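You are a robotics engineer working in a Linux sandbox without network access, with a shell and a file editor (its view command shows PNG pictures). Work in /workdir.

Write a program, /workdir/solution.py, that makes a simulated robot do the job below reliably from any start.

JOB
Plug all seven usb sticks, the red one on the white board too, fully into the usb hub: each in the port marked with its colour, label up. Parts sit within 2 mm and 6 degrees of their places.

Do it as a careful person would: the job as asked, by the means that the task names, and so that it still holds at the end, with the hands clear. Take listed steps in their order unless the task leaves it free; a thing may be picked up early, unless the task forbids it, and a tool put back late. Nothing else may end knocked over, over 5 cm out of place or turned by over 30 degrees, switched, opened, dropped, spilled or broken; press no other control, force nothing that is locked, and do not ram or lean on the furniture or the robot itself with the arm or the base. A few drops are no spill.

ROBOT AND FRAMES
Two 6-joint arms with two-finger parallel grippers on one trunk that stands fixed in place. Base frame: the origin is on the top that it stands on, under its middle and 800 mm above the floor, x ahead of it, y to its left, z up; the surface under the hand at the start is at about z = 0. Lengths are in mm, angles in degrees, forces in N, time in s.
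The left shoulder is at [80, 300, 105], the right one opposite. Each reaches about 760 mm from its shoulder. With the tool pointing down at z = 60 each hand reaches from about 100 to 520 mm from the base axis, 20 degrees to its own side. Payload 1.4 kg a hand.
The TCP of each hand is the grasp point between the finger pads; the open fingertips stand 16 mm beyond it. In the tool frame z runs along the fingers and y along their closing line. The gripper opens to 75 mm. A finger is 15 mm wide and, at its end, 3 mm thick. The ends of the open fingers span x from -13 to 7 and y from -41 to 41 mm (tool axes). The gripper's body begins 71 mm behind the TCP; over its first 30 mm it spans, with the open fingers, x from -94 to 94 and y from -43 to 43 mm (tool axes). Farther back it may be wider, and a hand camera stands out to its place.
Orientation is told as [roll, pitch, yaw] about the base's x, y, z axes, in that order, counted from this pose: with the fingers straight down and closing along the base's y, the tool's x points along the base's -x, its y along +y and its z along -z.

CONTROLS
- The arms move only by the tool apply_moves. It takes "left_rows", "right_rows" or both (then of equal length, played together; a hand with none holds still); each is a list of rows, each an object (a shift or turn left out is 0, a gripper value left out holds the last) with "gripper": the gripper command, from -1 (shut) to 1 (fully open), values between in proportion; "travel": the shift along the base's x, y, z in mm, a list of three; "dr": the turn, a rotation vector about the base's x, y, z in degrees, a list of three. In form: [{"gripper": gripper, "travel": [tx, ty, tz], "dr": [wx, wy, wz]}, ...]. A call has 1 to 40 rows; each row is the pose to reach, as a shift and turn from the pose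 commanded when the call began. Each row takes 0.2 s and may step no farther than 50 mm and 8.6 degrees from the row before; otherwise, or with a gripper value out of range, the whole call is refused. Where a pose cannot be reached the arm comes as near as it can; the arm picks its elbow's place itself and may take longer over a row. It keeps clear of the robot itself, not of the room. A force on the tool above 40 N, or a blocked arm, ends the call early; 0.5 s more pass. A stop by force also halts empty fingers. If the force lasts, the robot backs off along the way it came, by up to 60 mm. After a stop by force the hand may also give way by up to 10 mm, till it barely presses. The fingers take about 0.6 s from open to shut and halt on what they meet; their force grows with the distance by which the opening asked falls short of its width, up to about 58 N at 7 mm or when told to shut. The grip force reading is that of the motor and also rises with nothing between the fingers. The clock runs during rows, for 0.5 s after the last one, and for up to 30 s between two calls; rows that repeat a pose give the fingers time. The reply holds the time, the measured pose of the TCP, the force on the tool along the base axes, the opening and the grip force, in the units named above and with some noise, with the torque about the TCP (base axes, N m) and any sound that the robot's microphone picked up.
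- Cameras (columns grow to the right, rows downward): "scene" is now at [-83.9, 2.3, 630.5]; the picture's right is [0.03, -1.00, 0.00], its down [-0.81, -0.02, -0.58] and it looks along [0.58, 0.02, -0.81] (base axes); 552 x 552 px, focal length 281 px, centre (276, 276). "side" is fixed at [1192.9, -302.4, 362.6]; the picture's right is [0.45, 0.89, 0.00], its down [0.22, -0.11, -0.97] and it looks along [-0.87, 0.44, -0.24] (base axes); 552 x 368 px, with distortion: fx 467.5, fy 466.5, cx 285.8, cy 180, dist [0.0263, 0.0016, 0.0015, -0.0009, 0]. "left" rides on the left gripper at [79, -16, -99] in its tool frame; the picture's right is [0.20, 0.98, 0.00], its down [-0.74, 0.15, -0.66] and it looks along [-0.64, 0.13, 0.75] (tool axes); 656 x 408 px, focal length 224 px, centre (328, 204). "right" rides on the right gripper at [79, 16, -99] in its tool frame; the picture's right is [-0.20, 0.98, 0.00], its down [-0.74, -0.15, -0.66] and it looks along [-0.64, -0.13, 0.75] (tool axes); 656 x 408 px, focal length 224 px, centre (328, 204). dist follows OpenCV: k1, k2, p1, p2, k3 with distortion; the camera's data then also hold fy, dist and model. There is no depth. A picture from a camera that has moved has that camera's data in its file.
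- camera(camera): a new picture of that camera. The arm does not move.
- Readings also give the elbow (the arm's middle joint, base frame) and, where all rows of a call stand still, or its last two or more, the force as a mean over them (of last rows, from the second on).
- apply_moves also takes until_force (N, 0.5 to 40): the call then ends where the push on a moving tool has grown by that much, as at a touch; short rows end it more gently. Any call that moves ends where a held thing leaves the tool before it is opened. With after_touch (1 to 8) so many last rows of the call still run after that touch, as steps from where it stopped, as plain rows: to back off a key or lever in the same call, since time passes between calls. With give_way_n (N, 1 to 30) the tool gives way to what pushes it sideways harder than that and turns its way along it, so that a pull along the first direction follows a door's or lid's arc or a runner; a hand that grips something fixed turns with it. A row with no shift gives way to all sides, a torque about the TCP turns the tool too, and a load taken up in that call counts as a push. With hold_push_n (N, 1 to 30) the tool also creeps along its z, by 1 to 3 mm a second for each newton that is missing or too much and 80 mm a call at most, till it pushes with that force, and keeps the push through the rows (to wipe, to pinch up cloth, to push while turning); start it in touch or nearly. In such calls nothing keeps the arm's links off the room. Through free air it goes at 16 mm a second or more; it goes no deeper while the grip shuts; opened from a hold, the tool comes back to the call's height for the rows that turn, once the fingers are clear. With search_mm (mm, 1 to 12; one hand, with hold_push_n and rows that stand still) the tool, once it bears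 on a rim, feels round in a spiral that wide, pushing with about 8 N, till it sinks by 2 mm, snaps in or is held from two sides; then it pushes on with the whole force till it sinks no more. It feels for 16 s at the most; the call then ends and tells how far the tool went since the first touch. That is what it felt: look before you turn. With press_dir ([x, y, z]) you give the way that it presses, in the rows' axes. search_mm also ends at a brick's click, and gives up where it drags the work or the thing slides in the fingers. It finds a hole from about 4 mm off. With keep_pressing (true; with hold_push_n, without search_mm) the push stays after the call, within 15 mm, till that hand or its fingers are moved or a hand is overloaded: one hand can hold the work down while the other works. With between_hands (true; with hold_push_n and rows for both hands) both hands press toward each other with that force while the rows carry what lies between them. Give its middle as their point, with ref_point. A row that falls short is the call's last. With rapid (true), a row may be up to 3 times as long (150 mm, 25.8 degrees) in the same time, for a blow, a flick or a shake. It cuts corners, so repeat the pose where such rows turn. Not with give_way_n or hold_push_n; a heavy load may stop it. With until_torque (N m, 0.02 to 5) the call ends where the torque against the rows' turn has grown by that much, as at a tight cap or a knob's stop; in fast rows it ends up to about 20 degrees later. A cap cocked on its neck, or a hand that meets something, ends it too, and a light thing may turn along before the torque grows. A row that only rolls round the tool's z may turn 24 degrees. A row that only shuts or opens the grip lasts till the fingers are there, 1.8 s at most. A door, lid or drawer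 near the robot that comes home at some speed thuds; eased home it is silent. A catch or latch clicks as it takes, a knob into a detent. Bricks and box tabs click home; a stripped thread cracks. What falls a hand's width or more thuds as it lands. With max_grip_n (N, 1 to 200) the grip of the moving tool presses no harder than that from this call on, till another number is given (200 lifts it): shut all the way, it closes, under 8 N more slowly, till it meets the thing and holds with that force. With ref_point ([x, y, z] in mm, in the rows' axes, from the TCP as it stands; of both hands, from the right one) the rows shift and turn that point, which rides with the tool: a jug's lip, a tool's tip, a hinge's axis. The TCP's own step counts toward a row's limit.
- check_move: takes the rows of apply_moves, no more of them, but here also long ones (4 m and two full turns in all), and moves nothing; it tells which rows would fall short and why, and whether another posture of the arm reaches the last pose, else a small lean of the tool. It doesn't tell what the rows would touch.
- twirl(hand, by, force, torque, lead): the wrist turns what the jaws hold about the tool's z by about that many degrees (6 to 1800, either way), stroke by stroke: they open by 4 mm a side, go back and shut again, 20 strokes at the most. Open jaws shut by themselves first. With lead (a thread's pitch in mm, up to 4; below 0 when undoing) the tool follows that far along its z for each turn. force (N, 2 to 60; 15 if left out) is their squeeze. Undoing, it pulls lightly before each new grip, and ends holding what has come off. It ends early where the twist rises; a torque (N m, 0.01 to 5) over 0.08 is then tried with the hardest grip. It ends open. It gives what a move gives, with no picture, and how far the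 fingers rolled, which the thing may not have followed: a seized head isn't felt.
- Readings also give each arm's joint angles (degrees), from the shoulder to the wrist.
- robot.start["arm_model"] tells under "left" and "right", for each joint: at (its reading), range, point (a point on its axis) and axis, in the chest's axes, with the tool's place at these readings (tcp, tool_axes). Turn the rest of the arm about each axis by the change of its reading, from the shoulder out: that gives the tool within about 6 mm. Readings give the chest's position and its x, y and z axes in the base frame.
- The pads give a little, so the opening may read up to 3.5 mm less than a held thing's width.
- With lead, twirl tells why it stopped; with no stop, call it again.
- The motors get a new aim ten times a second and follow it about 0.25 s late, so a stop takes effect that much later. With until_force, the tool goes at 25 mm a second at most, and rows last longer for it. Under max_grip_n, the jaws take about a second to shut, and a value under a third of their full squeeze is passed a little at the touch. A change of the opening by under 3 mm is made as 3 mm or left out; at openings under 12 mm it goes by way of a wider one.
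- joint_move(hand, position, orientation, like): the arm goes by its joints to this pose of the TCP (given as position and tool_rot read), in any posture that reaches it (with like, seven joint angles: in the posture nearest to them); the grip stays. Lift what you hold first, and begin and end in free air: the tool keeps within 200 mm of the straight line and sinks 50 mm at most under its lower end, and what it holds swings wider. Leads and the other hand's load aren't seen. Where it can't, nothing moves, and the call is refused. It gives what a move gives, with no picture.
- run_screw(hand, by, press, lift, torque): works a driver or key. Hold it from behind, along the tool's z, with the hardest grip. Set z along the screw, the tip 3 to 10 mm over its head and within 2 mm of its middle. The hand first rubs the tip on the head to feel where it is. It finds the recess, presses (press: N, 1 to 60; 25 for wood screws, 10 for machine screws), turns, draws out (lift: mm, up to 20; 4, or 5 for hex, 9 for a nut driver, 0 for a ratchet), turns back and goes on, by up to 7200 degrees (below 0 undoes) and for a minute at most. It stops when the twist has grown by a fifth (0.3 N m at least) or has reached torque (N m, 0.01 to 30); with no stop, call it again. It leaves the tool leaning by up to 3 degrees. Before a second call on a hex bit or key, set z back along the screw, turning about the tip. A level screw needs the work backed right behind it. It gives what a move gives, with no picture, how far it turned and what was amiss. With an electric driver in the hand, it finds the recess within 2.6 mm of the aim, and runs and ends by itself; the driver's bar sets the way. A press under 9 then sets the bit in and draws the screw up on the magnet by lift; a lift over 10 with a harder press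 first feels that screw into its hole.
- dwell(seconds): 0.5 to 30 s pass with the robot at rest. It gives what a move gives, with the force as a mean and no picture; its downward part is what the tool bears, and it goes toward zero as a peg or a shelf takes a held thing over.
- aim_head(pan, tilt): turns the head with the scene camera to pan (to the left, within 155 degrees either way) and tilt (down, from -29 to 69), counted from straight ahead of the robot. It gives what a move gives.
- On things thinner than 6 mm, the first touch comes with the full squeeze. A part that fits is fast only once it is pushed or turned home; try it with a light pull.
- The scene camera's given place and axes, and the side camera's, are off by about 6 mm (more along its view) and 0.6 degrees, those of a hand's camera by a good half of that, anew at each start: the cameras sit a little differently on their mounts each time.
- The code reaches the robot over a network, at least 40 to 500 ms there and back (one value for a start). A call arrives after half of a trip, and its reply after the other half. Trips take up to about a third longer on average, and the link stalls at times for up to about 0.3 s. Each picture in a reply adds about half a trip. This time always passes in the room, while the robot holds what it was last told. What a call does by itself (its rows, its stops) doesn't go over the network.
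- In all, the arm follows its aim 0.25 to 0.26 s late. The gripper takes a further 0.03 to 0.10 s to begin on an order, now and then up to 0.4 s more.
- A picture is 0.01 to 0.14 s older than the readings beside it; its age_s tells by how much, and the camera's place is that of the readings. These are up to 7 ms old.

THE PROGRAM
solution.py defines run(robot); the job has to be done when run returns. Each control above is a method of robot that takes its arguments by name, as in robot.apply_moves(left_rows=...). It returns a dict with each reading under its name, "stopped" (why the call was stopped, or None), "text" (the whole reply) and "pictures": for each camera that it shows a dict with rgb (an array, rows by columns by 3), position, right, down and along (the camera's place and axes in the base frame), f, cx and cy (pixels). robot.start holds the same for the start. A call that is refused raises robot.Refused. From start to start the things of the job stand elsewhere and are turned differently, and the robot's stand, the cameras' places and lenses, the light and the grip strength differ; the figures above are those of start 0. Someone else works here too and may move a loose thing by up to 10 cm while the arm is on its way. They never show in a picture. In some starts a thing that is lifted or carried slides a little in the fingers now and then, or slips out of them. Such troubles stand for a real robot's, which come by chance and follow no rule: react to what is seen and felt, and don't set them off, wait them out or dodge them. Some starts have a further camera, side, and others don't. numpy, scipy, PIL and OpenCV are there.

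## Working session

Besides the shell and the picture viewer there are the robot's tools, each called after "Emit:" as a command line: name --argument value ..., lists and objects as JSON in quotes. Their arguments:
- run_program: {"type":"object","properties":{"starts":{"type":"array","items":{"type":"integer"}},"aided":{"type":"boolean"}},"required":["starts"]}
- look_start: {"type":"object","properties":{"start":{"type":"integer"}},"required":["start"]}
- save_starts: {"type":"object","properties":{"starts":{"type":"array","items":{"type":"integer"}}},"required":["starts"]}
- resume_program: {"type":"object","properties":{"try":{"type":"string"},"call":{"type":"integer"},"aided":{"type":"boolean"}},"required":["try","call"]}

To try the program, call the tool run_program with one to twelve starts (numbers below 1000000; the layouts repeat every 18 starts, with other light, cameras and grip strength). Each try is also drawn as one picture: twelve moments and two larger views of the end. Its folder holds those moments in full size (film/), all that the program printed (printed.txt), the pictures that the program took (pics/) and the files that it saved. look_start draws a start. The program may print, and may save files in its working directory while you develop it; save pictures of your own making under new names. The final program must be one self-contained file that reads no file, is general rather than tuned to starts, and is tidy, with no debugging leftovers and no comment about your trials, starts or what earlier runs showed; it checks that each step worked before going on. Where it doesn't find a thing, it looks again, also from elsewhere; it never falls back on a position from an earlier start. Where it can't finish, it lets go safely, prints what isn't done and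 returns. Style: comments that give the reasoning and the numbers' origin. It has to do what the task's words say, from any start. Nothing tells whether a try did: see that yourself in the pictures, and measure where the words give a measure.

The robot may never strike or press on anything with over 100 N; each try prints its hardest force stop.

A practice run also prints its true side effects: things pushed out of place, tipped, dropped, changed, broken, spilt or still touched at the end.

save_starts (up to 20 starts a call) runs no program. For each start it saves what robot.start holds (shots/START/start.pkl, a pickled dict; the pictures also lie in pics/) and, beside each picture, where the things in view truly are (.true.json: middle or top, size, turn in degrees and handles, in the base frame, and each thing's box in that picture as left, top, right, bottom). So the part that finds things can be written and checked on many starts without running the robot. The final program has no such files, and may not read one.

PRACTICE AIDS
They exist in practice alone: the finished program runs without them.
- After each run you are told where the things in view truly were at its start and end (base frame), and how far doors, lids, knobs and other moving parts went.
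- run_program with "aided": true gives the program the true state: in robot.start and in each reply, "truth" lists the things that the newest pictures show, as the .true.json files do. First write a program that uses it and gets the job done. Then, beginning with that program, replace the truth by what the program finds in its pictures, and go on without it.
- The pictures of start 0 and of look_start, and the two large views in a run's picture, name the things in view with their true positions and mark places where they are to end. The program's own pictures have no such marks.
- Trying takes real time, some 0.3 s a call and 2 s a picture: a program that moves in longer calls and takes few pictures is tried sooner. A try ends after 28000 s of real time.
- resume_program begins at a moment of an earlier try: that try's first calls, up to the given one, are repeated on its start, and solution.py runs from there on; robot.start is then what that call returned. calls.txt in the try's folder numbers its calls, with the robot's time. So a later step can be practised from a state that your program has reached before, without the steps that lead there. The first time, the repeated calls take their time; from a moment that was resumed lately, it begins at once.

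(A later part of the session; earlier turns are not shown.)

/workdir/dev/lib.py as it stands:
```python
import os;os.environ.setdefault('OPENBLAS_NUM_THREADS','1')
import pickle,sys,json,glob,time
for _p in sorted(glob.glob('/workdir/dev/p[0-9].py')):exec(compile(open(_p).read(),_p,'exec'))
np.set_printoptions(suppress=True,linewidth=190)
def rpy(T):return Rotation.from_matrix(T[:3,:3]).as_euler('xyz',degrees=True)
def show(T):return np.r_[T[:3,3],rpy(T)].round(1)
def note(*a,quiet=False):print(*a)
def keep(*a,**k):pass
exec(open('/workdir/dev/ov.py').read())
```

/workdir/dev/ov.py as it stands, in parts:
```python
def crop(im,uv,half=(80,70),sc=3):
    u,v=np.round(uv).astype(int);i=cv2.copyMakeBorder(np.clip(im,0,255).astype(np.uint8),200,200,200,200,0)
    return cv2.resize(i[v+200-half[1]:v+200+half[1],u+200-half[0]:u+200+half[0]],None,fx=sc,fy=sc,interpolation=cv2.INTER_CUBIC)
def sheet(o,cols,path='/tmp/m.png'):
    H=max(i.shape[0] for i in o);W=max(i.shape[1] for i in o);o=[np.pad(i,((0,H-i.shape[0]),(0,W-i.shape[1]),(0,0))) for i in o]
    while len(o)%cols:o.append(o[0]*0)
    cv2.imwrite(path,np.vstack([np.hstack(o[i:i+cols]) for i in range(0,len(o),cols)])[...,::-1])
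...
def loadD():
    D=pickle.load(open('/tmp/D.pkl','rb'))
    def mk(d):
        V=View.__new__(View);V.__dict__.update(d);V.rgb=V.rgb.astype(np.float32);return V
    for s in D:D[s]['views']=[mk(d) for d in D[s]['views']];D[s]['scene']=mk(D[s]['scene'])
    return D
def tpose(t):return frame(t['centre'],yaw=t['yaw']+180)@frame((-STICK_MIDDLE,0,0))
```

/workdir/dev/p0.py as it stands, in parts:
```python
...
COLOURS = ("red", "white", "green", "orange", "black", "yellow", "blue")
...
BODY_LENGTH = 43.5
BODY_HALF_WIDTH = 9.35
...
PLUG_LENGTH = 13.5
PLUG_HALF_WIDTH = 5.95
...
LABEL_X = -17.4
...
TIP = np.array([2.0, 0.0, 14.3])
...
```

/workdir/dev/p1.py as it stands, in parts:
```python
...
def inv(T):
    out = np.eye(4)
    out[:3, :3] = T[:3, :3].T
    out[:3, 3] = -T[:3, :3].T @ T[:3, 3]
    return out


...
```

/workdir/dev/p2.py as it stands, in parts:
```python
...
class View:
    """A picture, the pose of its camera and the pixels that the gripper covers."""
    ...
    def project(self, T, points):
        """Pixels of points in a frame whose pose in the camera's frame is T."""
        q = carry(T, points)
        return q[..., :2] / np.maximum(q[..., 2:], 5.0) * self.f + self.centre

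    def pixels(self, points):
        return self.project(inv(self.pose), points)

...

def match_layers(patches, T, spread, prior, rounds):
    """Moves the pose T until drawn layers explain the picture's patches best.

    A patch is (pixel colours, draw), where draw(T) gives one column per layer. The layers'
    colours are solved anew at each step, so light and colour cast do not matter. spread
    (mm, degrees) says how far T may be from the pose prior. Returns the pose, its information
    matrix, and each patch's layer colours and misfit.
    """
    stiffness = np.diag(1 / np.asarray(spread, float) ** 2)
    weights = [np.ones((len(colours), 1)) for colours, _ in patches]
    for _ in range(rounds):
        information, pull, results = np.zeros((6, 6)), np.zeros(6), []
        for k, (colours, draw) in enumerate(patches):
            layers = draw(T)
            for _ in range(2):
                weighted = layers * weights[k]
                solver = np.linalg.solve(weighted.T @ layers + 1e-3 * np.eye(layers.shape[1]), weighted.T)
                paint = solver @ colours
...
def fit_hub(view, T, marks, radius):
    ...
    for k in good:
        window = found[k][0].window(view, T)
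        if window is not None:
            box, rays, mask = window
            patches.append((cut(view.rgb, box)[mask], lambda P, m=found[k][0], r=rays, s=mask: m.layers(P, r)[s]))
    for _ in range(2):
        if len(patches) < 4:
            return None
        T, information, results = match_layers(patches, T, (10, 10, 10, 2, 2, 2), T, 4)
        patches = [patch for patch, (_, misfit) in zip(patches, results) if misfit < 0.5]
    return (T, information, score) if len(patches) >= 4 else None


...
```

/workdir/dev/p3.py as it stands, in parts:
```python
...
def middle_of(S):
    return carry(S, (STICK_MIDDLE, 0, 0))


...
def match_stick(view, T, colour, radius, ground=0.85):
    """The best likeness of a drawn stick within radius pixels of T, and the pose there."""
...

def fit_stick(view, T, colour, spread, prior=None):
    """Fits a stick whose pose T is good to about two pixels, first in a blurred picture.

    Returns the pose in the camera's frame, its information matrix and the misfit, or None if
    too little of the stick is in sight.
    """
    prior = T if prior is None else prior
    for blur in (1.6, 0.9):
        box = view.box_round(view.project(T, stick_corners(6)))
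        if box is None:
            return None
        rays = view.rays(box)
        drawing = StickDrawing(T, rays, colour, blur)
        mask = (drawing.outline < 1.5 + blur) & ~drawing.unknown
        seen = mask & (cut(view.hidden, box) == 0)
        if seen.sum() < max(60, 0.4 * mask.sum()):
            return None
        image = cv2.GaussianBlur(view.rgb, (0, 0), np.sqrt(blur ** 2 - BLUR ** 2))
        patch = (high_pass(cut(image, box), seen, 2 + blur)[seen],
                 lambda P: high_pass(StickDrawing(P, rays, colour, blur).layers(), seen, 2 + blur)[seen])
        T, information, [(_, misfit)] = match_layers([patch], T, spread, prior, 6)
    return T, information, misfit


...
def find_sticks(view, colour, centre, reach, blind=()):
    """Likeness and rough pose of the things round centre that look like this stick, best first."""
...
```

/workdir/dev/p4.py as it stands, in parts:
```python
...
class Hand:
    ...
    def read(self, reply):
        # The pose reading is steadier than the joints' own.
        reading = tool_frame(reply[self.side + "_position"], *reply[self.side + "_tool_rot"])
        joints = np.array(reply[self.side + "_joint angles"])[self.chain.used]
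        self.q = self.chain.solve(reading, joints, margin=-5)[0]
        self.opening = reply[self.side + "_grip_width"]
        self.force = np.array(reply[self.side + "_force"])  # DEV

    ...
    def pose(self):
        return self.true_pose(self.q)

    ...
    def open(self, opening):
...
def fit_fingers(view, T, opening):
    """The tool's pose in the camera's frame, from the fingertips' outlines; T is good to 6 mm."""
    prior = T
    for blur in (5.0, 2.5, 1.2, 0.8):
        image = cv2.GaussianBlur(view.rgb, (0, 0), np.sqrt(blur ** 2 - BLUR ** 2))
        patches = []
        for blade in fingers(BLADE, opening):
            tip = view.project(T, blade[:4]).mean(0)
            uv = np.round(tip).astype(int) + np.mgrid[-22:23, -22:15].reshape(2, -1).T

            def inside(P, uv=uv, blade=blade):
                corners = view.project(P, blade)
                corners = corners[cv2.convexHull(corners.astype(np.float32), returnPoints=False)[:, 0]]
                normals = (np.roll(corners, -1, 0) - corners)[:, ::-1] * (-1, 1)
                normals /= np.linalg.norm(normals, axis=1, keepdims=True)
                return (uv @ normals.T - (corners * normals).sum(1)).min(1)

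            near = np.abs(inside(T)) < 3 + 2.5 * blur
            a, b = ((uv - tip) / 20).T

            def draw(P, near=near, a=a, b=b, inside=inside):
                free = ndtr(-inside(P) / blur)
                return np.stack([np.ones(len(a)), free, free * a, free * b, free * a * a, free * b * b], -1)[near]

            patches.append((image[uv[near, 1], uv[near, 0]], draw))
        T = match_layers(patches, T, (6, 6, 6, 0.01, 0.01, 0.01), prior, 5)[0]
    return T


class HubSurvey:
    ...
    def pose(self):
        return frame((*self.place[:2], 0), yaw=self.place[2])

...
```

View /workdir/runs/017_start0/film.png

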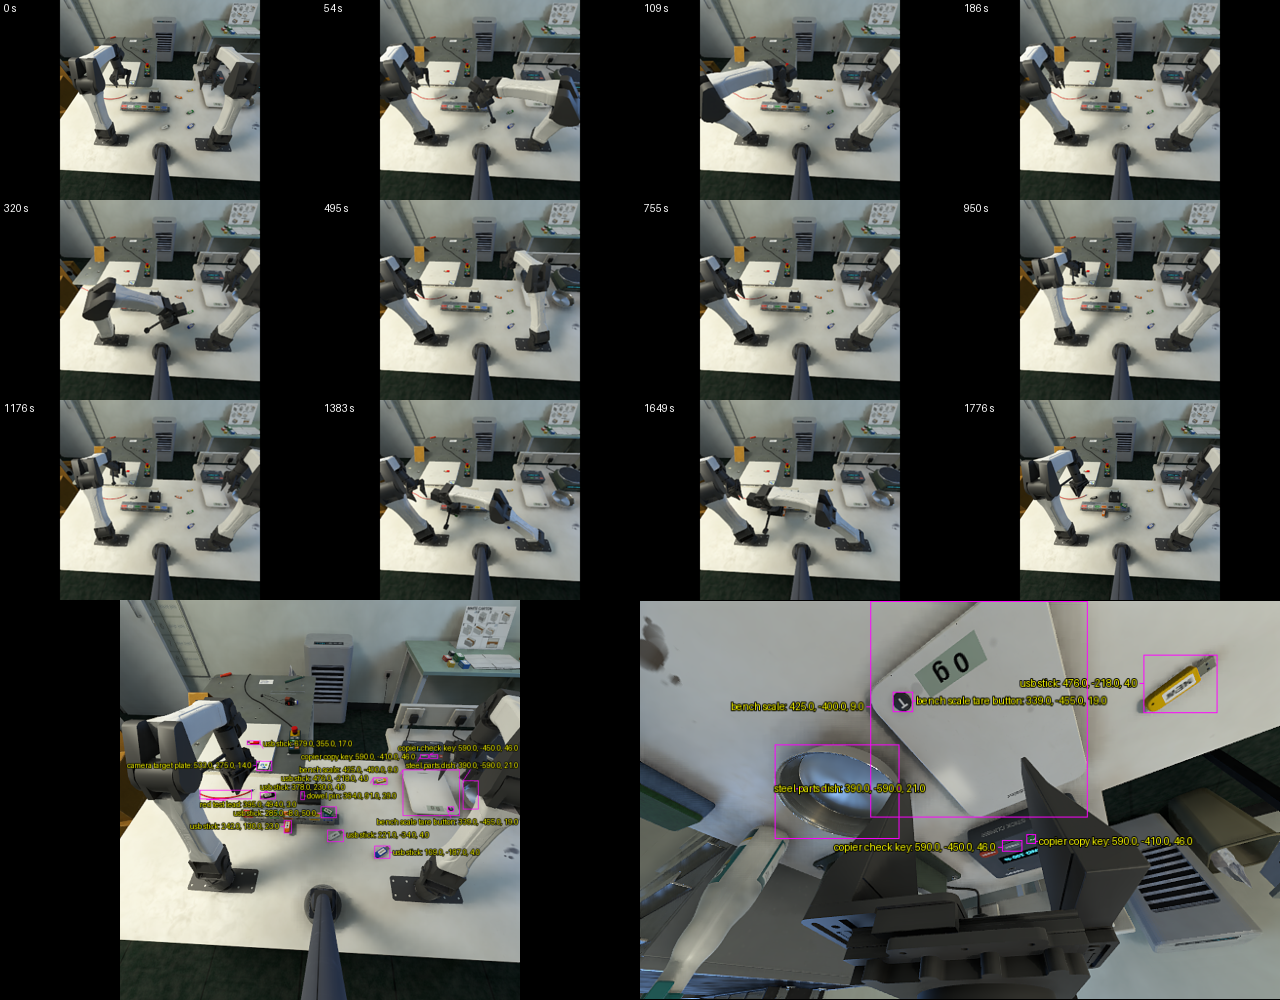

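```bash
cd /workdir && tail -n +150 runs/017_start0/notes.txt | grep -v "blocked\|white" | uniq -s 11 | head -90 | cut -c1-220
```

```text
 307   864   plan [('left', (-90, -42, 0), [-114.0, -45.0]), ('left', (0, -7, 31), 'red')]
 309   874   spot red [(0.83, -5.0, 1.0, 0), (0.55, -40.0, 4.0, 90), (0.54, -38.0, -14.0, 84)]
 309   874   plan [('left', (-90, -42, 0), [-114.0, -45.0]), ('left', (0, -7, 31), 'red')]
 311   880   spot red [(0.88, -0.0, 1.0, 1), (0.57, -36.0, 6.0, 91), (0.55, -35.0, -14.0, 85)]
 311   880   plan [('left', (-90, -42, 0), [-114.0, -45.0]), ('left', (0, -7, 31), 'red')]
 313   886   spot red [(0.87, 1.0, 1.0, 2), (0.58, -33.0, 6.0, 92), (0.54, -32.0, -14.0, 86)]
 313   886   plan [('left', (-90, -42, 0), [-114.0, -45.0]), ('left', (0, -7, 31), 'red')]
 315   891   spot red [(0.89, 4.0, -0.0, 2), (0.57, -30.0, 5.0, 92), (0.54, -29.0, -15.0, 86)]
 315   891   plan [('left', (-90, -42, 0), [-114.0, -45.0]), ('left', (0, -7, 31), 'red')]
 317   896   spot red [(0.88, -4.0, 1.0, 2), (0.58, -38.0, 7.0, 92), (0.54, -36.0, -14.0, 86)]
 317   896 !! trouble red it does not stay in one place
 317   896   plan [('left', (-90, -42, 0), [-114.0, -45.0]), ('left', (0, -7, 31), 'red')]
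 319   902   spot red [(0.87, 1.0, 1.0, 2), (0.57, -33.0, 7.0, 86), (0.54, -32.0, -13.0, 86)]
 319   902   plan [('left', (-90, -42, 0), [-114.0, -45.0]), ('left', (0, -7, 31), 'red')]
 321   907   spot red [(0.88, 1.0, 1.0, 2), (0.58, -33.0, 6.0, 92), (0.55, -32.0, -15.0, 86)]
 321   907   plan [('left', (-90, -42, 0), [-114.0, -45.0]), ('left', (0, -7, 31), 'red')]
 323   913   spot red [(0.87, -2.0, -0.0, 3), (0.57, -36.0, 5.0, 93), (0.54, -35.0, -14.0, 87)]
 323   913   plan [('left', (-90, -42, 0), [-114.0, -45.0]), ('left', (0, -7, 31), 'red')]
 325   918   spot red [(0.88, 1.0, 1.0, 1), (0.58, -33.0, 6.0, 91), (0.54, -32.0, -14.0, 85)]
 325   918   plan [('left', (-90, -42, 0), [-114.0, -45.0]), ('left', (0, -7, 31), 'red')]
 327   924   spot red [(0.87, 1.0, 1.0, 1), (0.58, -35.0, 5.0, 91), (0.54, -33.0, -15.0, 85)]
 327   924 !! trouble red it does not stay in one place
 327   924   plan [('left', (-90, -42, 0), [-114.0, -45.0]), ('left', (0, -7, 31), 'red')]
 329   929   spot red [(0.88, 1.0, 1.0, 2), (0.58, -33.0, 6.0, 92), (0.54, -32.0, -15.0, 86)]
 329   929   plan [('left', (-90, -42, 0), [-114.0, -45.0]), ('left', (0, -7, 31), 'red')]
 331   934   spot red [(0.88, -0.0, 1.0, 2), (0.58, -35.0, 7.0, 92), (0.53, -33.0, -13.0, 86)]
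 331   934   plan [('left', (-90, -42, 0), [-114.0, -45.0]), ('left', (0, -7, 31), 'red')]
 333   940   spot red [(0.88, -1.0, 1.0, 2), (0.57, -36.0, 7.0, 86), (0.53, -35.0, -14.0, 86)]
 333   940   plan [('left', (-90, -42, 0), [-114.0, -45.0]), ('left', (0, -7, 31), 'red')]
 335   945   spot red [(0.88, 2.0, 1.0, 0), (0.57, -32.0, 6.0, 90), (0.55, -32.0, -15.0, 84)]
 335   945   plan [('left', (-90, -42, 0), [-114.0, -45.0]), ('left', (0, -7, 31), 'red')]
 337   950   spot red [(0.88, 3.0, 1.0, 1), (0.57, -32.0, 7.0, 91), (0.54, -32.0, -14.0, 85)]
 337   950 !! trouble red it does not stay in one place
 337   950   plan [('left', (-90, -42, 0), [-114.0, -45.0]), ('left', (0, -7, 31), 'red')]
 339   956   spot red [(0.87, -0.0, 1.0, 2), (0.58, -36.0, 6.0, 92), (0.54, -35.0, -14.0, 86)]
 339   956   plan [('left', (-90, -42, 0), [-114.0, -45.0]), ('left', (0, -7, 31), 'red')]
 341   961   spot red [(0.88, -1.0, 1.0, 2), (0.58, -36.0, 5.0, 92), (0.54, -35.0, -15.0, 86)]
 341   961   plan [('left', (-90, -42, 0), [-114.0, -45.0]), ('left', (0, -7, 31), 'red')]
 343   967   spot red [(0.88, 1.0, -0.0, 2), (0.57, -33.0, 5.0, 92), (0.54, -32.0, -15.0, 86)]
 343   967   plan [('left', (-90, -42, 0), [-114.0, -45.0]), ('left', (0, -7, 31), 'red')]
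 345   972   spot red [(0.86, -0.0, 3.0, 3), (0.58, -35.0, 9.0, 93), (0.55, -33.0, -11.0, 87)]
 345   972   plan [('left', (-90, -42, 0), [-114.0, -45.0]), ('left', (0, -7, 31), 'red')]
 347   978   spot red [(0.87, -0.0, -0.0, 2), (0.58, -35.0, 5.0, 92), (0.54, -33.0, -15.0, 86)]
 347   978 !! trouble red it does not stay in one place
 347   978   plan [('left', (-90, -42, 0), [-114.0, -45.0]), ('left', (0, -7, 31), 'red')]
 349   983   spot red [(0.87, 1.0, -0.0, 0), (0.57, -33.0, 4.0, 90), (0.54, -32.0, -16.0, 84)]
 349   983   plan [('left', (-90, -42, 0), [-114.0, -45.0]), ('left', (0, -7, 31), 'red')]
 351   988   spot red [(0.87, -0.0, 1.0, 2), (0.58, -36.0, 9.0, 86), (0.54, -35.0, -13.0, 86)]
 351   988   plan [('left', (-90, -42, 0), [-114.0, -45.0]), ('left', (0, -7, 31), 'red')]
 353   994   spot red [(0.89, 1.0, -0.0, 2), (0.57, -34.0, 6.0, 86), (0.53, -32.0, -14.0, 86)]
 353   994   plan [('left', (-90, -42, 0), [-114.0, -45.0]), ('left', (0, -7, 31), 'red')]
 355   999   spot red [(0.87, 3.0, -0.0, 2), (0.58, -32.0, 6.0, 92), (0.55, -30.0, -14.0, 86)]
 355   999   plan [('left', (-90, -42, 0), [-114.0, -45.0]), ('left', (0, -7, 31), 'red')]
 357  1004   spot red [(0.88, -2.0, 1.0, 1), (0.57, -36.0, 7.0, 91), (0.55, -36.0, -14.0, 85)]
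 357  1004 !! trouble red it does not stay in one place
 357  1004   plan [('left', (-90, -42, 0), [-114.0, -45.0]), ('left', (0, -7, 31), 'red')]
 359  1010   spot red [(0.87, 1.0, -1.0, 2), (0.57, -33.0, 7.0, 86), (0.54, -32.0, -15.0, 86)]
 359  1010   plan [('left', (-90, -42, 0), [-114.0, -45.0]), ('left', (0, -7, 31), 'red')]
 361  1015   spot red [(0.87, -2.0, 1.0, 2), (0.57, -36.0, 6.0, 92), (0.54, -35.0, -14.0, 86)]
 361  1015   plan [('left', (-90, -42, 0), [-114.0, -45.0]), ('left', (0, -7, 31), 'red')]
 363  1020   spot red [(0.87, 3.0, 1.0, 2), (0.57, -32.0, 6.0, 92), (0.54, -30.0, -14.0, 86)]
 363  1020   plan [('left', (-90, -42, 0), [-114.0, -45.0]), ('left', (0, -7, 31), 'red')]
 365  1026   spot red [(0.89, -0.0, 1.0, 3), (0.57, -35.0, 6.0, 93), (0.53, -33.0, -14.0, 87)]
 365  1026   plan [('left', (-90, -42, 0), [-114.0, -45.0]), ('left', (0, -7, 31), 'red')]
 367  1031   spot red [(0.87, 1.0, -0.0, 1), (0.57, -33.0, 6.0, 91), (0.55, -32.0, -15.0, 85)]
 367  1031 !! trouble red it does not stay in one place
 367  1031   plan [('left', (-90, -42, 0), [-114.0, -45.0]), ('left', (0, -7, 31), 'red')]
 369  1036   spot red [(0.88, -0.0, 1.0, 0), (0.58, -35.0, 6.0, 90), (0.54, -33.0, -15.0, 84)]
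 369  1036   plan [('left', (-90, -42, 0), [-114.0, -45.0]), ('left', (0, -7, 31), 'red')]
 371  1042   spot red [(0.87, 1.0, -1.0, 3), (0.58, -33.0, 7.0, 87), (0.54, -32.0, -15.0, 87)]
 371  1042   plan [('left', (-90, -42, 0), [-114.0, -45.0]), ('left', (0, -7, 31), 'red')]
 373  1047   spot red [(0.88, -0.0, 1.0, 2), (0.57, -36.0, 6.0, 92), (0.54, -35.0, -14.0, 86)]
 373  1047   plan [('left', (-90, -42, 0), [-114.0, -45.0]), ('left', (0, -7, 31), 'red')]
 375  1052   spot red [(0.87, -0.0, 1.0, 1), (0.58, -35.0, 6.0, 91), (0.55, -33.0, -14.0, 85)]
 375  1052   plan [('left', (-90, -42, 0), [-114.0, -45.0]), ('left', (0, -7, 31), 'red')]
 377  1058   spot red [(0.88, 1.0, 1.0, 2), (0.59, -33.0, 6.0, 92), (0.55, -33.0, -14.0, 86)]
 377  1058 !! trouble red it does not stay in one place
 377  1058   plan [('left', (-90, -42, 0), [-114.0, -45.0]), ('left', (0, -7, 31), 'red')]
 379  1063   spot red [(0.87, 1.0, 1.0, 2), (0.59, -34.0, 6.0, 92), (0.55, -33.0, -14.0, 86)]
 379  1063   plan [('left', (-90, -42, 0), [-114.0, -45.0]), ('left', (0, -7, 31), 'red')]
 381  1068   spot red [(0.88, -0.0, 1.0, 2), (0.57, -35.0, 6.0, 92), (0.54, -34.0, -15.0, 86)]
 381  1068   plan [('left', (-90, -42, 0), [-114.0, -45.0]), ('left', (0, -7, 31), 'red')]
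 383  1074   spot red [(0.88, 2.0, 1.0, 2), (0.58, -33.0, 6.0, 92), (0.54, -32.0, -14.0, 86)]
 383  1074   plan [('left', (-90, -42, 0), [-114.0, -45.0]), ('left', (0, -7, 31), 'red')]
 385  1079   spot red [(0.87, 1.0, -0.0, 2), (0.57, -35.0, 7.0, 86), (0.55, -33.0, -15.0, 86)]
 385  1079   plan [('left', (-90, -42, 0), [-114.0, -45.0]), ('left', (0, -7, 31), 'red')]
 387  1084   spot red [(0.87, -3.0, 1.0, 0), (0.56, -38.0, 5.0, 90), (0.55, -36.0, -14.0, 84)]
 387  1084 !! trouble red it does not stay in one place
 387  1084   plan [('left', (-90, -42, 0), [-114.0, -45.0]), ('left', (0, -7, 31), 'red')]
 389  1089   spot red [(0.89, 1.0, 1.0, 2), (0.58, -33.0, 7.0, 92), (0.55, -33.0, -14.0, 86)]
```

```bash
cd /workdir && cat >> dev/ov.py <<'E'
def rundir(run):
    return glob.glob('/workdir/runs/'+(run if '_' in run else run+'_*'))[0]
def kept(run,tag=None,colour=None,calls=None):
    """the views that a run kept"""
    d=rundir(run);out=[]
    for k in pickle.load(open(d+'/kept.pkl','rb')):
        if tag and k['tag'] not in tag or colour and k.get('colour')!=colour or calls and k['call'] not in calls:continue
        V=View.__new__(View);V.__dict__.update(k);V.hidden=cv2.imdecode(k['hidden'],0);V.run=run
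        V.file=PICS.setdefault(d,picmap(d) if d not in PICS else None)[k['call']];V.rgb=cv2.imread(V.file)[...,::-1].astype(np.float32);out.append(V)
    return out
PICS={}
def picmap(d):
    L=pickle.load(open(d+'/log.pkl','rb'));calls=[o['call'] for n,k,o in L if n=='camera']
    files=sorted((f for f in glob.glob(d+'/pics/*.png') if not os.path.basename(f).startswith('000_')),key=lambda f:int(os.path.basename(f).split('_')[0]))
    return dict(zip(calls,files))
def overlay(V,T,colour,half=(60,60),sc=3,gamma=.7,draw=True):
    uv=V.project(T,(-15,0,0));im=crop(255*(np.clip(V.rgb,0,255)/255)**gamma,uv,half,sc).copy();o=np.round(uv)-half
    if draw:
        for (x0,x1,hw,z) in((-BODY_LENGTH,0,BODY_HALF_WIDTH,4),(0,PLUG_LENGTH,PLUG_HALF_WIDTH,1.9),(LABEL_X-13.3,LABEL_X+13.3,6.8,4)):
            for p in(V.project(T,[(x0,hw,z),(x1,hw,z),(x1,-hw,z),(x0,-hw,z)])-o+.5)*sc-.5:cv2.circle(im,tuple(np.round(p).astype(int).tolist()),1,(255,0,255),-1)
    cv2.putText(im,str(getattr(V,'call','')),(3,14),0,.5,(255,255,0));return im
def near_truth(V,S):
    t=[x for x in V.truth or [] if x['name']=='usb stick'];return min(t,key=lambda x:np.linalg.norm(x['centre']-middle_of(S))) if t else None
E
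cat > /tmp/a.py <<'E'
exec(open('/workdir/dev/lib.py').read())
o=[]
for V in kept('017',('inspect','both'),calls=(62,69,72,76,112,119,122,128)):
    o.append(overlay(V,V.fit[0],V.colour));t=near_truth(V,V.pose@V.fit[0]);print(V.call,middle_of(V.pose@V.fit[0]).round(1),t['centre'],t['yaw'],t['tilt'])
sheet(o,4)
E
python3 /tmp/a.py
```

```text
62 [153.4 -21.3   9.6] [152.0, -21.0, 4.0] 114.0 0
69 [225.8 217.5  65. ] [225.0, 220.0, 61.0] -180.0 1
72 [229.6 219.2  23.7] [230.0, 223.0, 19.0] 179.0 4
76 [233.2 220.2  20.4] [231.0, 223.0, 17.0] 179.0 3
112 [163.3 -25.7   8.1] [163.0, -24.0, 4.0] 122.0 0
119 [219.3 219.8  64.2] [222.0, 223.0, 62.0] -179.0 1
122 [229.  220.4  22.3] [231.0, 223.0, 19.0] 180.0 6
128 [230.9 220.9  22. ] [232.0, 224.0, 18.0] 180.0 10
```

View /tmp/m.png

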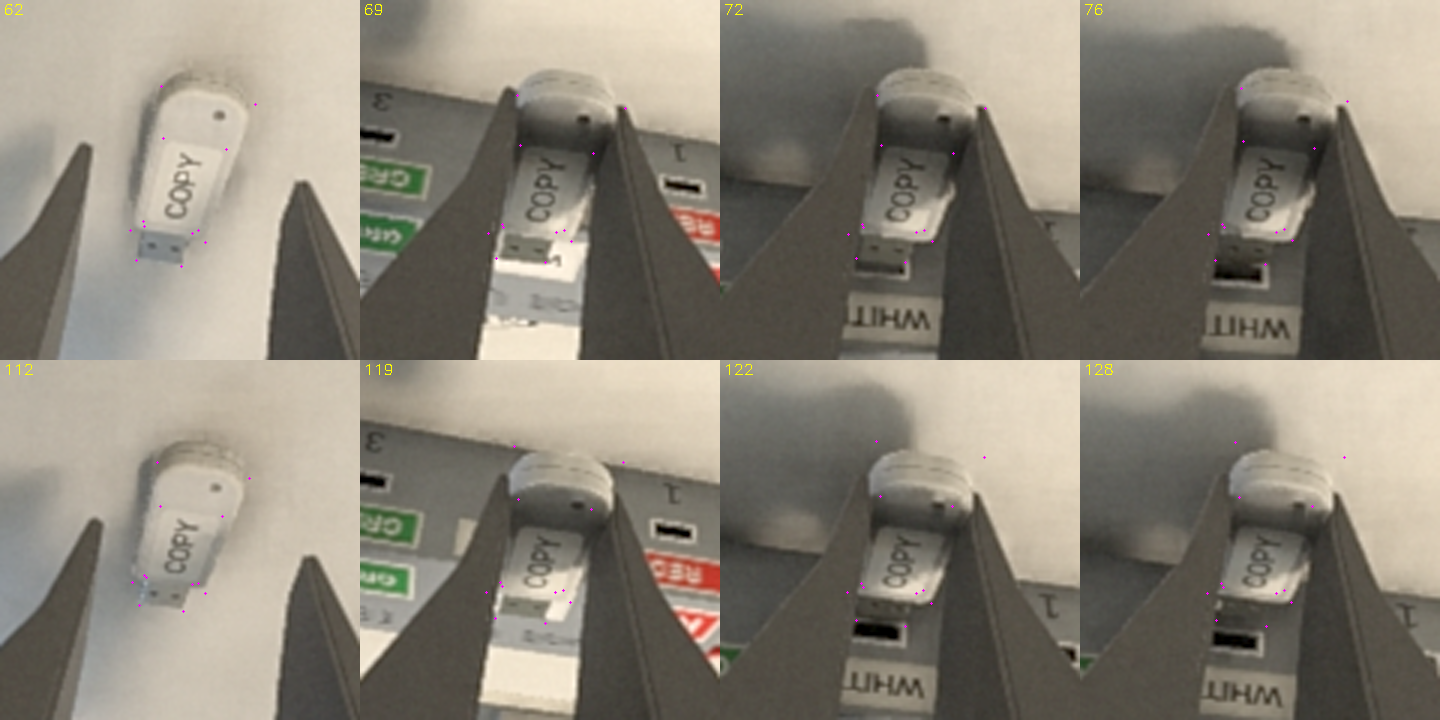

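```bash
cd /workdir && tail -n +150 runs/017_start0/notes.txt | grep -v "blocked\|white\|red\|no way" | uniq -s 11 | head -48 | cut -c1-200; cat > /tmp/a.py <<'E'
exec(open('/workdir/dev/lib.py').read())
for V in kept('017',('inspect','both')):
    if V.fit and V.colour!='white':t=near_truth(V,V.pose@V.fit[0]);print(V.call,V.tag,V.colour,(middle_of(V.pose@V.fit[0])-t['centre']).round(1),t['centre'],t['tilt'],round(V.fit[2],2))
D=loadD()
for s in D:
  for V in D[s]['views']:
    if V.tag in('hover1','hover2'):
        c=COLOURS[int(V.tag[5])];t=[x for x in V.truth if x['name']=='usb stick'];t=min(t,key=lambda x:np.linalg.norm(x['centre']-V.tool[:3,3]))
        sc,T=match_stick(V,inv(V.pose)@tpose(t),c,16);r=fit_stick(V,T,c,(5,5,3,.7,.7,4))
        if r:print(s,c,round(sc,2),round(r[2],2),(middle_of(V.pose@r[0])-t['centre']).round(1),end=' | ')
  print()
E
python3 /tmp/a.py
```

```text
 467  1300   plan [('right', (0, -18, 0), 'green')]
 471  1315   spot green [(0.82, 1.0, 2.0, -6), (0.25, -99.0, 9.0, -174)]
 471  1315   plan [('right', (0, -18, 0), 'green')]
 471  1315 green right (0, -18, 0) to green
 473  1318   inspect green 0.85 ((0.31), ([-0.2, -0.3, -0.4, -0.1,  0.7,  0. ]))
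 477  1327   grasp [-0.5  2.1 -1.4  0.  -0.1  0.5] 18.3 [-0.5 -0.9  1.9]
 481  1339   both green 0.45 0.54 slip [-1.1  0.4  1.3  1.1  0.4  0.4] hub 2.9 [ 0.8  0.9  2.3  0.4 -0.1 -0.1] tip [-14.4  -0.5  41.8   2.1   0.    0.8]
 486  1347   both green 0.47 0.42 slip [-1.   0.2  1.  -0.8 -0.5 -0. ] hub 2.1 [ 0.3  0.8  1.3  0.2 -0.   0. ] tip [-8.7 -0.2 -1.7 -1.2 -0.4 -0.1]
 490  1359   both green 0.47 0.4 slip [-0.3  0.1  0.3 -0.  -0.1  0.1] hub 2.4 [ 2.3 -0.   1.1  0.2 -0.1 -0.3] tip [1.8 0.9 2.4 0.5 0.3 0.4]
 490  1359   swept green [ 4.1 -0.1  1.8] [1.8 0.9 2.4] [-0.4  2.9  0.7]
 495  1368   both green 0.49 0.4 slip [-0.3  0.   0.1 -0.3  0.3 -0. ] hub 2.2 [-0.2  0.9  1.2  0.2  0.  -0. ] tip [-6.9 -0.2 -0.6 -0.4  0.7 -0.1]
 499  1383   both green 0.5 0.39 slip [-0.   0.1  0.   0.2 -0.   0.2] hub 2.4 [ 2.1 -0.2  0.7  0.1 -0.1 -0.3] tip [1.5 0.9 2.5 0.9 0.1 0.1]
 499  1383   swept green [ 4.  -0.3  2. ] [1.5 0.9 2.5] [-1.7 -0.5  0.7]
 503  1391 !! green right (0, -18, 0) green the hand does not get to its place
 507  1406   set [ 0.9  0.9 -3.1  0.1  0.   0.1] [-1.4 -0.9  3.8]
 509  1408   plan [('right', (180, -8, 0), [-151.0, -120.0]), ('left', (0, -8, 0), 'green')]
 513  1420   spot green [(0.87, -3.0, 1.0, 3), (0.25, -102.0, 5.0, -171)]
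 513  1420   plan [('right', (180, -8, 0), [-151.0, -120.0]), ('left', (0, -8, 0), 'green')]
 513  1420 green right (180, -8, 0) to 8
 517  1427   inspect green 0.89 ((0.28), ([-0.6, -0.4, -0.2, -0.1, -0.6, -0.2]))
 521  1435   grasp [ 2.3 -0.5 -1.5 -0.1  0.4 -0.1] 18.3 [-0.5  0.1  2.5]
 526  1448   both green 0.57 0.66 slip [ 1.8  0.2  1.9 -2.3 -1.   1.6] hub 0.9 [ 0.1 -0.1  0.4  0.3 -0.2  0.1] tip [   7.9 -210.9   41.8   -3.1    1.8 -118.2]
 527  1451   set [ 0.3  0.4 -2.6 -0.   0.2  0. ] [0.1 0.4 1.9]
 529  1454   plan [('left', (0, -8, 0), 'green')]
 530  1459   plan [('right', (0, -8, 0), 'orange')]
 533  1472   spot orange [(0.86, -1.0, -5.0, 0), (0.55, 71.0, -103.0, 36)]
 533  1472   plan [('right', (0, -8, 0), 'orange')]
 533  1472 orange right (0, -8, 0) to orange
 535  1475   inspect orange 0.91 ((0.25), ([ 1.1,  0.3,  0.4, -0.1,  0.1, -0. ]))
 539  1483   grasp [ 0.7  0.6 -3.4  0.  -0.2 -0.1] 18.3 [-0.3  0.7  2.2]
 542  1492   both orange 0.42 0.4 slip [-2.9  0.4  3.1  0.7  0.9  0.6] hub 2.6 [ 1.2  0.7  0.9  0.3  0.1 -0. ] tip [-14.7  -0.3  42.    0.2   0.8   0.6]
 546  1498   both orange 0.43 0.41 slip [ 0.2  0.   0.3  0.2 -0.5 -0.3] hub 2.3 [-0.8  1.4  0.9  0.2  0.2  0.1] tip [-4.5 -2.2 -0.7  0.1 -0.7 -0.4]
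 550  1510   both orange 0.43 0.41 slip [-0.2 -0.   0.1 -0.3  0.2 -0.1] hub 2.6 [ 1.8  0.5  1.   0.2 -0.1 -0.1] tip [ 2.7  0.2  1.4  0.1  0.7 -0.3]
 550  1510   swept orange [ 5.5 -0.7  1.5] [2.7 0.2 1.4] [-1.   0.1 -1.5]
 552  1514   both orange 0.41 0.47 slip [ 0.4 -0.1 -0.1  0.1 -0.5 -0. ] hub 2.7 [ 8.6 -1.7  0.2  0.  -0.9 -0.8] tip [11.5  0.1  1.5  1.1  3.  -0.5]
 552  1514   pushed orange 24 11.5 [-16.5   1.9  -1.8]
 555  1523   plan [('right', (0, -18, 0), 'orange')]
 558  1532   spot orange [(0.58, 73.0, -103.0, 31)]
 558  1532 !! lost orange it is not where it seemed to be
 558  1532 leads orange [(1.24, 404.0, -119.0, 75), (0.19, 466.0, -224.0, 105), (0.01, 385.0, -168.0, -99)]
 558  1532   plan [('right', (0, -18, 0), 'orange')]
 561  1550   spot orange [(0.55, 70.0, -102.0, 30)]
 561  1550 !! lost orange it is not where it seemed to be
 561  1550   plan [('right', (-90, -8, 0), [-151.0, -120.0]), ('left', (0, -8, 0), 'orange')]
 564  1558   spot orange [(0.57, 7.0, -2.0, 6)]
 564  1558 !! lost orange it is not where it seemed to be
 590  1624 leads orange [(0.83, 256.0, 151.0, -6), (0.23, 466.0, -224.0, 105), (0.01, 208.0, 126.0, 180)]
 590  1624   plan [('right', (0, -28, 0), 'orange')]
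473 inspect green [ 2.1 -2.1 -0.3] [270.0, -193.0, 4.0] 0 0.31
481 both green [ 4.  -1.1  4. ] [218.0, 175.0, 63.0] 1 0.54
486 both green [ 2.2 -0.4  3.4] [225.0, 175.0, 19.0] 2 0.42
490 both green [ 3.7 -1.5  3.5] [236.0, 176.0, 23.0] 0 0.4
495 both green [ 1.5 -0.4  3.9] [227.0, 175.0, 20.0] 1 0.4
499 both green [ 3.3 -1.4  3.2] [236.0, 176.0, 23.0] 1 0.39
517 inspect green [ 1.3 -2.4  0.2] [268.0, -192.0, 4.0] 0 0.28
526 both green [ 2.2 -3.6  0.6] [282.0, -9.0, 63.0] 0 0.66
535 inspect orange [ 2.8 -2.1 -4.4] [402.0, -118.0, 4.0] 0 0.25
542 both orange [ 3.9 -1.2  2.4] [218.0, 129.0, 64.0] 1 0.4
546 both orange [ 1.9 -0.8  2.9] [228.0, 128.0, 20.0] 2 0.41
550 both orange [ 4.7 -1.3  2.7] [235.0, 130.0, 23.0] 1 0.41
552 both orange [11.4 -3.5  1.9] [244.0, 130.0, 24.0] 3 0.47
20 white 0.78 0.38 [-0.2 -7.   0.9] | 20 white 0.52 0.44 [-0.2 -7.9 -0.8] | 20 green 0.43 0.26 [ -2.  -11.   -4.4] | 20 green 0.44 0.27 [ -1.9 -11.2  -4.5] | 
29 white 0.82 0.36 [ 1.5 -4.5 -0. ] | 29 white 0.73 0.49 [ 2.1 -3.4 -1.7] | 29 green 0.91 0.22 [ 1.  -3.4 -0.6] | 29 green 0.9 0.26 [ 0.5 -2.9 -0.8] | 
41 white 0.53 0.46 [-1.8 15.  -2.5] | 41 white 0.37 0.79 [  1.1   8.  -11.2] | 41 green 0.76 0.18 [13.  -0.7  2.4] | 41 green 0.75 0.18 [13.1 -0.7  2.3] | 
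50 white 0.62 0.45 [-7.3 -5.1 -0.4] | 50 white 0.39 0.68 [-7.1 -4.9 -0.9] | 50 green 0.75 0.23 [-4.2 -8.4 -7.9] | 50 green 0.51 0.27 [-4.  -9.7 -7.1] | 
67 white 0.15 0.61 [ -0.3 -22.4   7.5] | 67 white 0.18 0.52 [-0.2 -3.5 -8.1] | 67 green 0.88 0.2 [-7.6 -8.5 -5. ] | 67 green 0.87 0.26 [-7.8 -7.2 -4.6] | 
76 white 0.82 0.38 [ 4.4 -6.3  0.3] | 76 white 0.71 0.48 [ 4.2 -5.8 -2.1] | 76 green 0.82 0.24 [ 4.6 -6.4 -2.4] | 76 green 0.82 0.24 [ 4.4 -5.5 -2.9] | 
```

```bash
cd /workdir
cat > /tmp/a.py <<'E'
exec(open('/workdir/dev/lib.py').read())
L=pickle.load(open(rundir('017')+'/log.pkl','rb'))
n=0
for name,k,o in L[1:]:
    if name=='check_move' and o['call']==530 and n<2:print(o['text'][:600],len(list(k.values())[0]));n+=1
    if name=='apply_moves' and o['call'] in(551,553):
        r=list(k.values())[0];print(o['call'],[np.round(r[i]['travel']+r[i]['dr'],0) for i in(0,9,-1)],o['right_position'],o['right_force'],o['right_joint angles'])
o=[]
for V in kept('017',('spot',),calls=(60,170,174,230,233,564)):
    im=np.clip(V.rgb,0,255).astype(np.uint8).copy()
    for sc,S in V.found:cv2.circle(im,tuple(V.pixels(middle_of(S)).round().astype(int).tolist()),25,(255,0,255),1)
    cv2.circle(im,tuple(V.pixels(middle_of(V.S)).round().astype(int).tolist()),3,(0,255,0),1);o.append(im)
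sheet(o,2)
E
python3 /tmp/a.py
```

```text
left hand would fall short: row 15, 16, 17, 18, 19 (row 15: joint 4 at its end (1 is at the shoulder); short by 9.0 mm and 3.0 degrees; no clear posture reaches the last pose from here; it does with the tool turned by [3.0, -14.0, -3.0] degrees about the base axes) 19
left hand would fall short: row 15, 16, 17, 18, 19 (row 15: joint 4 at its end (1 is at the shoulder); short by 9.0 mm and 3.0 degrees; no clear posture reaches the last pose from here; it does with the tool turned by [3.0, -14.0, -3.0] degrees about the base axes) 19
551 [array([10., -1.,  0., -0., -0.,  0.]), array([112., -10.,  19.,   4., -15.,  -9.]), array([112., -10.,  19.,   4., -15.,  -9.])] [236.4, 131.0, 43.3] [-16.5, 1.9, -1.8] [64.7, 47.2, 0.0, 55.8, 73.0, 95.4, 66.3]
553 [array([-2.,  0., -3., -1.,  1., -0.]), array([28., -6.,  7.,  1., -4., -3.]), array([28., -6.,  7.,  1., -4., -3.])] [230.1, 131.7, 45.7] [-2.4, 0.0, 1.1] [63.9, 47.4, 0.0, 55.6, 73.7, 91.0, 65.7]
```

View /tmp/m.png

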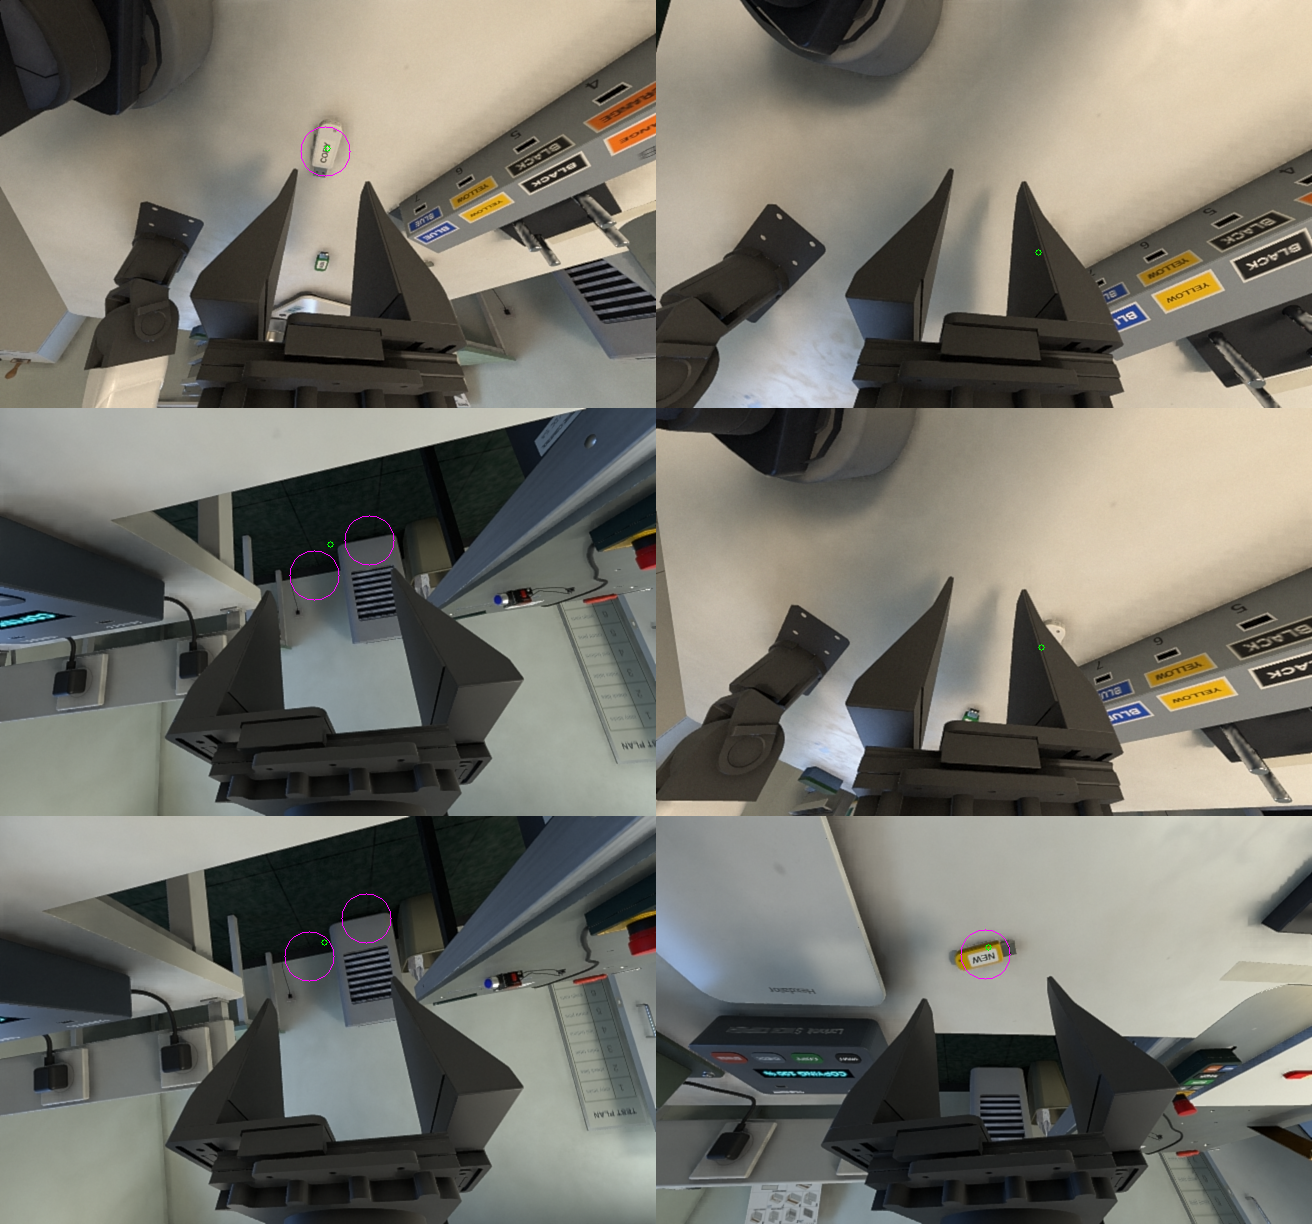

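```bash
cd /workdir && python3 - <<'E'
s=open('dev/p2.py').read()
s=s.replace('''def match_layers(patches, T, spread, prior, rounds):''','''def within(spread, fixed=np.zeros(6)):
    """The stiffness that keeps a pose within spread (mm, degrees), and a sum of its parts fixed."""
    return np.diag(1 / np.asarray(spread, float) ** 2) + 100 * np.outer(fixed, fixed)


def match_layers(patches, T, stiffness, prior, rounds):''')
s=s.replace('''do not matter. spread
    (mm, degrees) says how far T may be from the pose prior. Returns the pose, its information
    matrix, and each patch's layer colours and misfit.
    """
    stiffness = np.diag(1 / np.asarray(spread, float) ** 2)
''','''do not matter. stiffness
    ties T to the pose prior. Returns the pose, its information matrix, and each patch's layer
    colours and misfit.
    """
''').replace("match_layers(patches, T, (10, 10, 10, 2, 2, 2), T, 4)","match_layers(patches, T, within((10, 10, 10, 2, 2, 2)), T, 4)")
open('dev/p2.py','w').write(s)
s=open('dev/p4.py').read()
s=s.replace("match_layers(patches, T, (6, 6, 6, 0.01, 0.01, 0.01), prior, 5)","match_layers(patches, T, within((6, 6, 6, 0.01, 0.01, 0.01)), prior, 5)")
open('dev/p4.py','w').write(s)
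s=open('dev/p3.py').read()
s=s.replace("def fit_stick(view, T, colour, spread, prior=None):","def fit_stick(view, T, colour, stiffness, prior=None):")
s=s.replace("""        T, information, [(_, misfit)] = match_layers([patch], T, spread, prior, 6)
    return T, information, misfit""","""        T, _, [(paint, misfit)] = match_layers([patch], T, stiffness, prior, 6)
    return T, paint, misfit""")
open('dev/p3.py','w').write(s)
E
cat > /tmp/a.py <<'E'
exec(open('/workdir/dev/lib.py').read())
def rep(V,S,c,tag):
    r=fit_stick(V,inv(V.pose)@S,c,within((8,8,4,1,1,6)))
    if r:
        m=V.rgb[tuple(np.clip(V.project(r[0],(LABEL_X,5.5,4)).round().astype(int)[::-1],0,407))].mean()
        print(tag,c,'misfit',round(r[2],2),'label,text,hole,win',(r[1][[2,3,4,7]].mean(1)/m).round(2),'dz',(V.pose@r[0]-S)[2,3].round(1))
for V in kept('017',('spot',)):
    if V.colour=='red' and V.call>312:continue
    for sc,S in V.found[:2]:
        if sc>.5:t=near_truth(V,S);rep(V,S,V.colour,(V.call,round(sc,2),bool(t and np.linalg.norm(t['centre']-middle_of(S))<15)))
D=loadD()
for s in D:
  seen=0
  for V in D[s]['views']:
    if V.tag=='hover1' and not seen:
        seen=1;t=[x for x in V.truth if x['name']=='usb stick'];t=min(t,key=lambda x:np.linalg.norm(x['centre']-V.tool[:3,3]))
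        for sc,S in find_sticks(V,'white',t['centre'],125)[:2]:rep(V,S,'white',(s,round(sc,2),bool(np.linalg.norm(t['centre']-middle_of(S))<25)))
E
python3 /tmp/a.py
```

```text
(60, 0.72, True) white misfit 0.42 label,text,hole,win [ 0.06 -0.86 -0.42 -0.29] dz 2.7
(109, 0.79, True) white misfit 0.44 label,text,hole,win [ 0.07 -0.75 -0.81 -0.11] dz -2.7
(163, 0.73, True) white misfit 0.45 label,text,hole,win [ 0.07 -0.76 -0.56 -0.28] dz 3.0
(174, 0.62, False) white misfit 0.34 label,text,hole,win [ 0.02 -0.1  -0.   -0.35] dz 9.4
(174, 0.61, False) white misfit 0.56 label,text,hole,win [ 0.01 -0.04 -0.07 -0.69] dz 5.4
(177, 0.64, False) white misfit 0.52 label,text,hole,win [ 0.03 -0.09 -0.48 -0.22] dz 6.6
(180, 0.61, False) white misfit 0.51 label,text,hole,win [ 0.05 -0.13  0.04  0.23] dz 5.8
(183, 0.62, False) white misfit 0.48 label,text,hole,win [ 0.02 -0.09 -0.69 -0.09] dz 7.2
(183, 0.55, False) white misfit 0.54 label,text,hole,win [-0.03 -0.    0.01  0.12] dz 3.9
(233, 0.61, False) white misfit 0.5 label,text,hole,win [ 0.03 -0.1  -0.34 -0.09] dz 6.5
(233, 0.57, False) white misfit 0.5 label,text,hole,win [-0.03 -0.    0.02  0.17] dz 5.1
(236, 0.61, False) white misfit 0.54 label,text,hole,win [ 0.02 -0.09 -0.52 -0.25] dz 8.2
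(236, 0.54, False) white misfit 0.51 label,text,hole,win [-0.03 -0.    0.    0.19] dz 3.5
(245, 0.61, False) white misfit 0.51 label,text,hole,win [ 0.03 -0.09 -0.69 -0.14] dz 6.8
(245, 0.55, False) white misfit 0.52 label,text,hole,win [-0.03  0.   -0.    0.13] dz 3.8
(252, 0.63, False) white misfit 0.55 label,text,hole,win [ 0.02 -0.06 -0.63 -0.15] dz 7.7
(309, 0.83, True) red misfit 0.29 label,text,hole,win [ 1.    0.   -0.56  0.05] dz -4.4
(309, 0.55, False) red misfit 0.8 label,text,hole,win [ 0.45  0.    0.32 -0.05] dz 1.5
(311, 0.88, True) red misfit 0.29 label,text,hole,win [ 0.94  0.   -0.55 -0.17] dz -0.7
(311, 0.57, False) red misfit 0.85 label,text,hole,win [ 0.57  0.    0.39 -0.07] dz 1.0
(471, 0.82, True) green misfit 0.27 label,text,hole,win [ 0.67 -2.96 -0.42 -0.54] dz -0.3
(513, 0.87, True) green misfit 0.23 label,text,hole,win [ 0.73 -0.55 -0.26 -0.17] dz 1.0
(533, 0.86, True) orange misfit 0.25 label,text,hole,win [ 0.49 -1.06 -0.52 -0.64] dz -4.3
(533, 0.55, True) orange misfit 0.33 label,text,hole,win [ 0.39 -0.03 -0.58 -0.39] dz -4.6
(558, 0.58, True) orange misfit 0.39 label,text,hole,win [ 0.37  0.14 -0.55 -0.33] dz 0.2
(561, 0.55, True) orange misfit 0.38 label,text,hole,win [ 0.36 -0.11 -0.53 -0.31] dz -3.9
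(564, 0.57, True) orange misfit 0.35 label,text,hole,win [ 0.38 -0.33 -0.32 -0.35] dz -5.9
(596, 0.58, True) orange misfit 0.35 label,text,hole,win [ 0.37 -0.09 -0.38 -0.34] dz -5.6
(632, 0.56, True) orange misfit 0.32 label,text,hole,win [ 0.38 -0.03 -0.35 -0.34] dz -5.4
(20, 0.75, True) white misfit 0.38 label,text,hole,win [ 0.06 -0.72 -0.49 -0.47] dz 2.3
(20, 0.53, False) white misfit 0.66 label,text,hole,win [-0.   -0.   -0.02 -0.29] dz 11.8
(29, 0.82, True) white misfit 0.36 label,text,hole,win [ 0.05 -0.96 -0.68 -0.54] dz 1.3
(29, 0.58, False) white misfit 0.3 label,text,hole,win [-0.   -0.04  0.06  0.  ] dz 16.1
(41, 0.82, True) white misfit 0.46 label,text,hole,win [ 0.04 -0.84 -0.43 -0.3 ] dz -1.1
(41, 0.3, False) white misfit 0.64 label,text,hole,win [ 0.35 -3.61  0.01 -0.04] dz -0.3
(50, 0.7, True) white misfit 0.46 label,text,hole,win [ 0.05 -1.07 -0.83 -0.6 ] dz 0.7
(50, 0.51, False) white misfit 0.73 label,text,hole,win [-0.03  0.24 -0.19 -0.22] dz 5.7
(76, 0.81, True) white misfit 0.38 label,text,hole,win [ 0.08 -0.58 -0.57 -0.22] dz 0.3
(76, 0.51, False) white misfit 0.67 label,text,hole,win [-0.    0.01 -0.01  0.  ] dz 25.3
```

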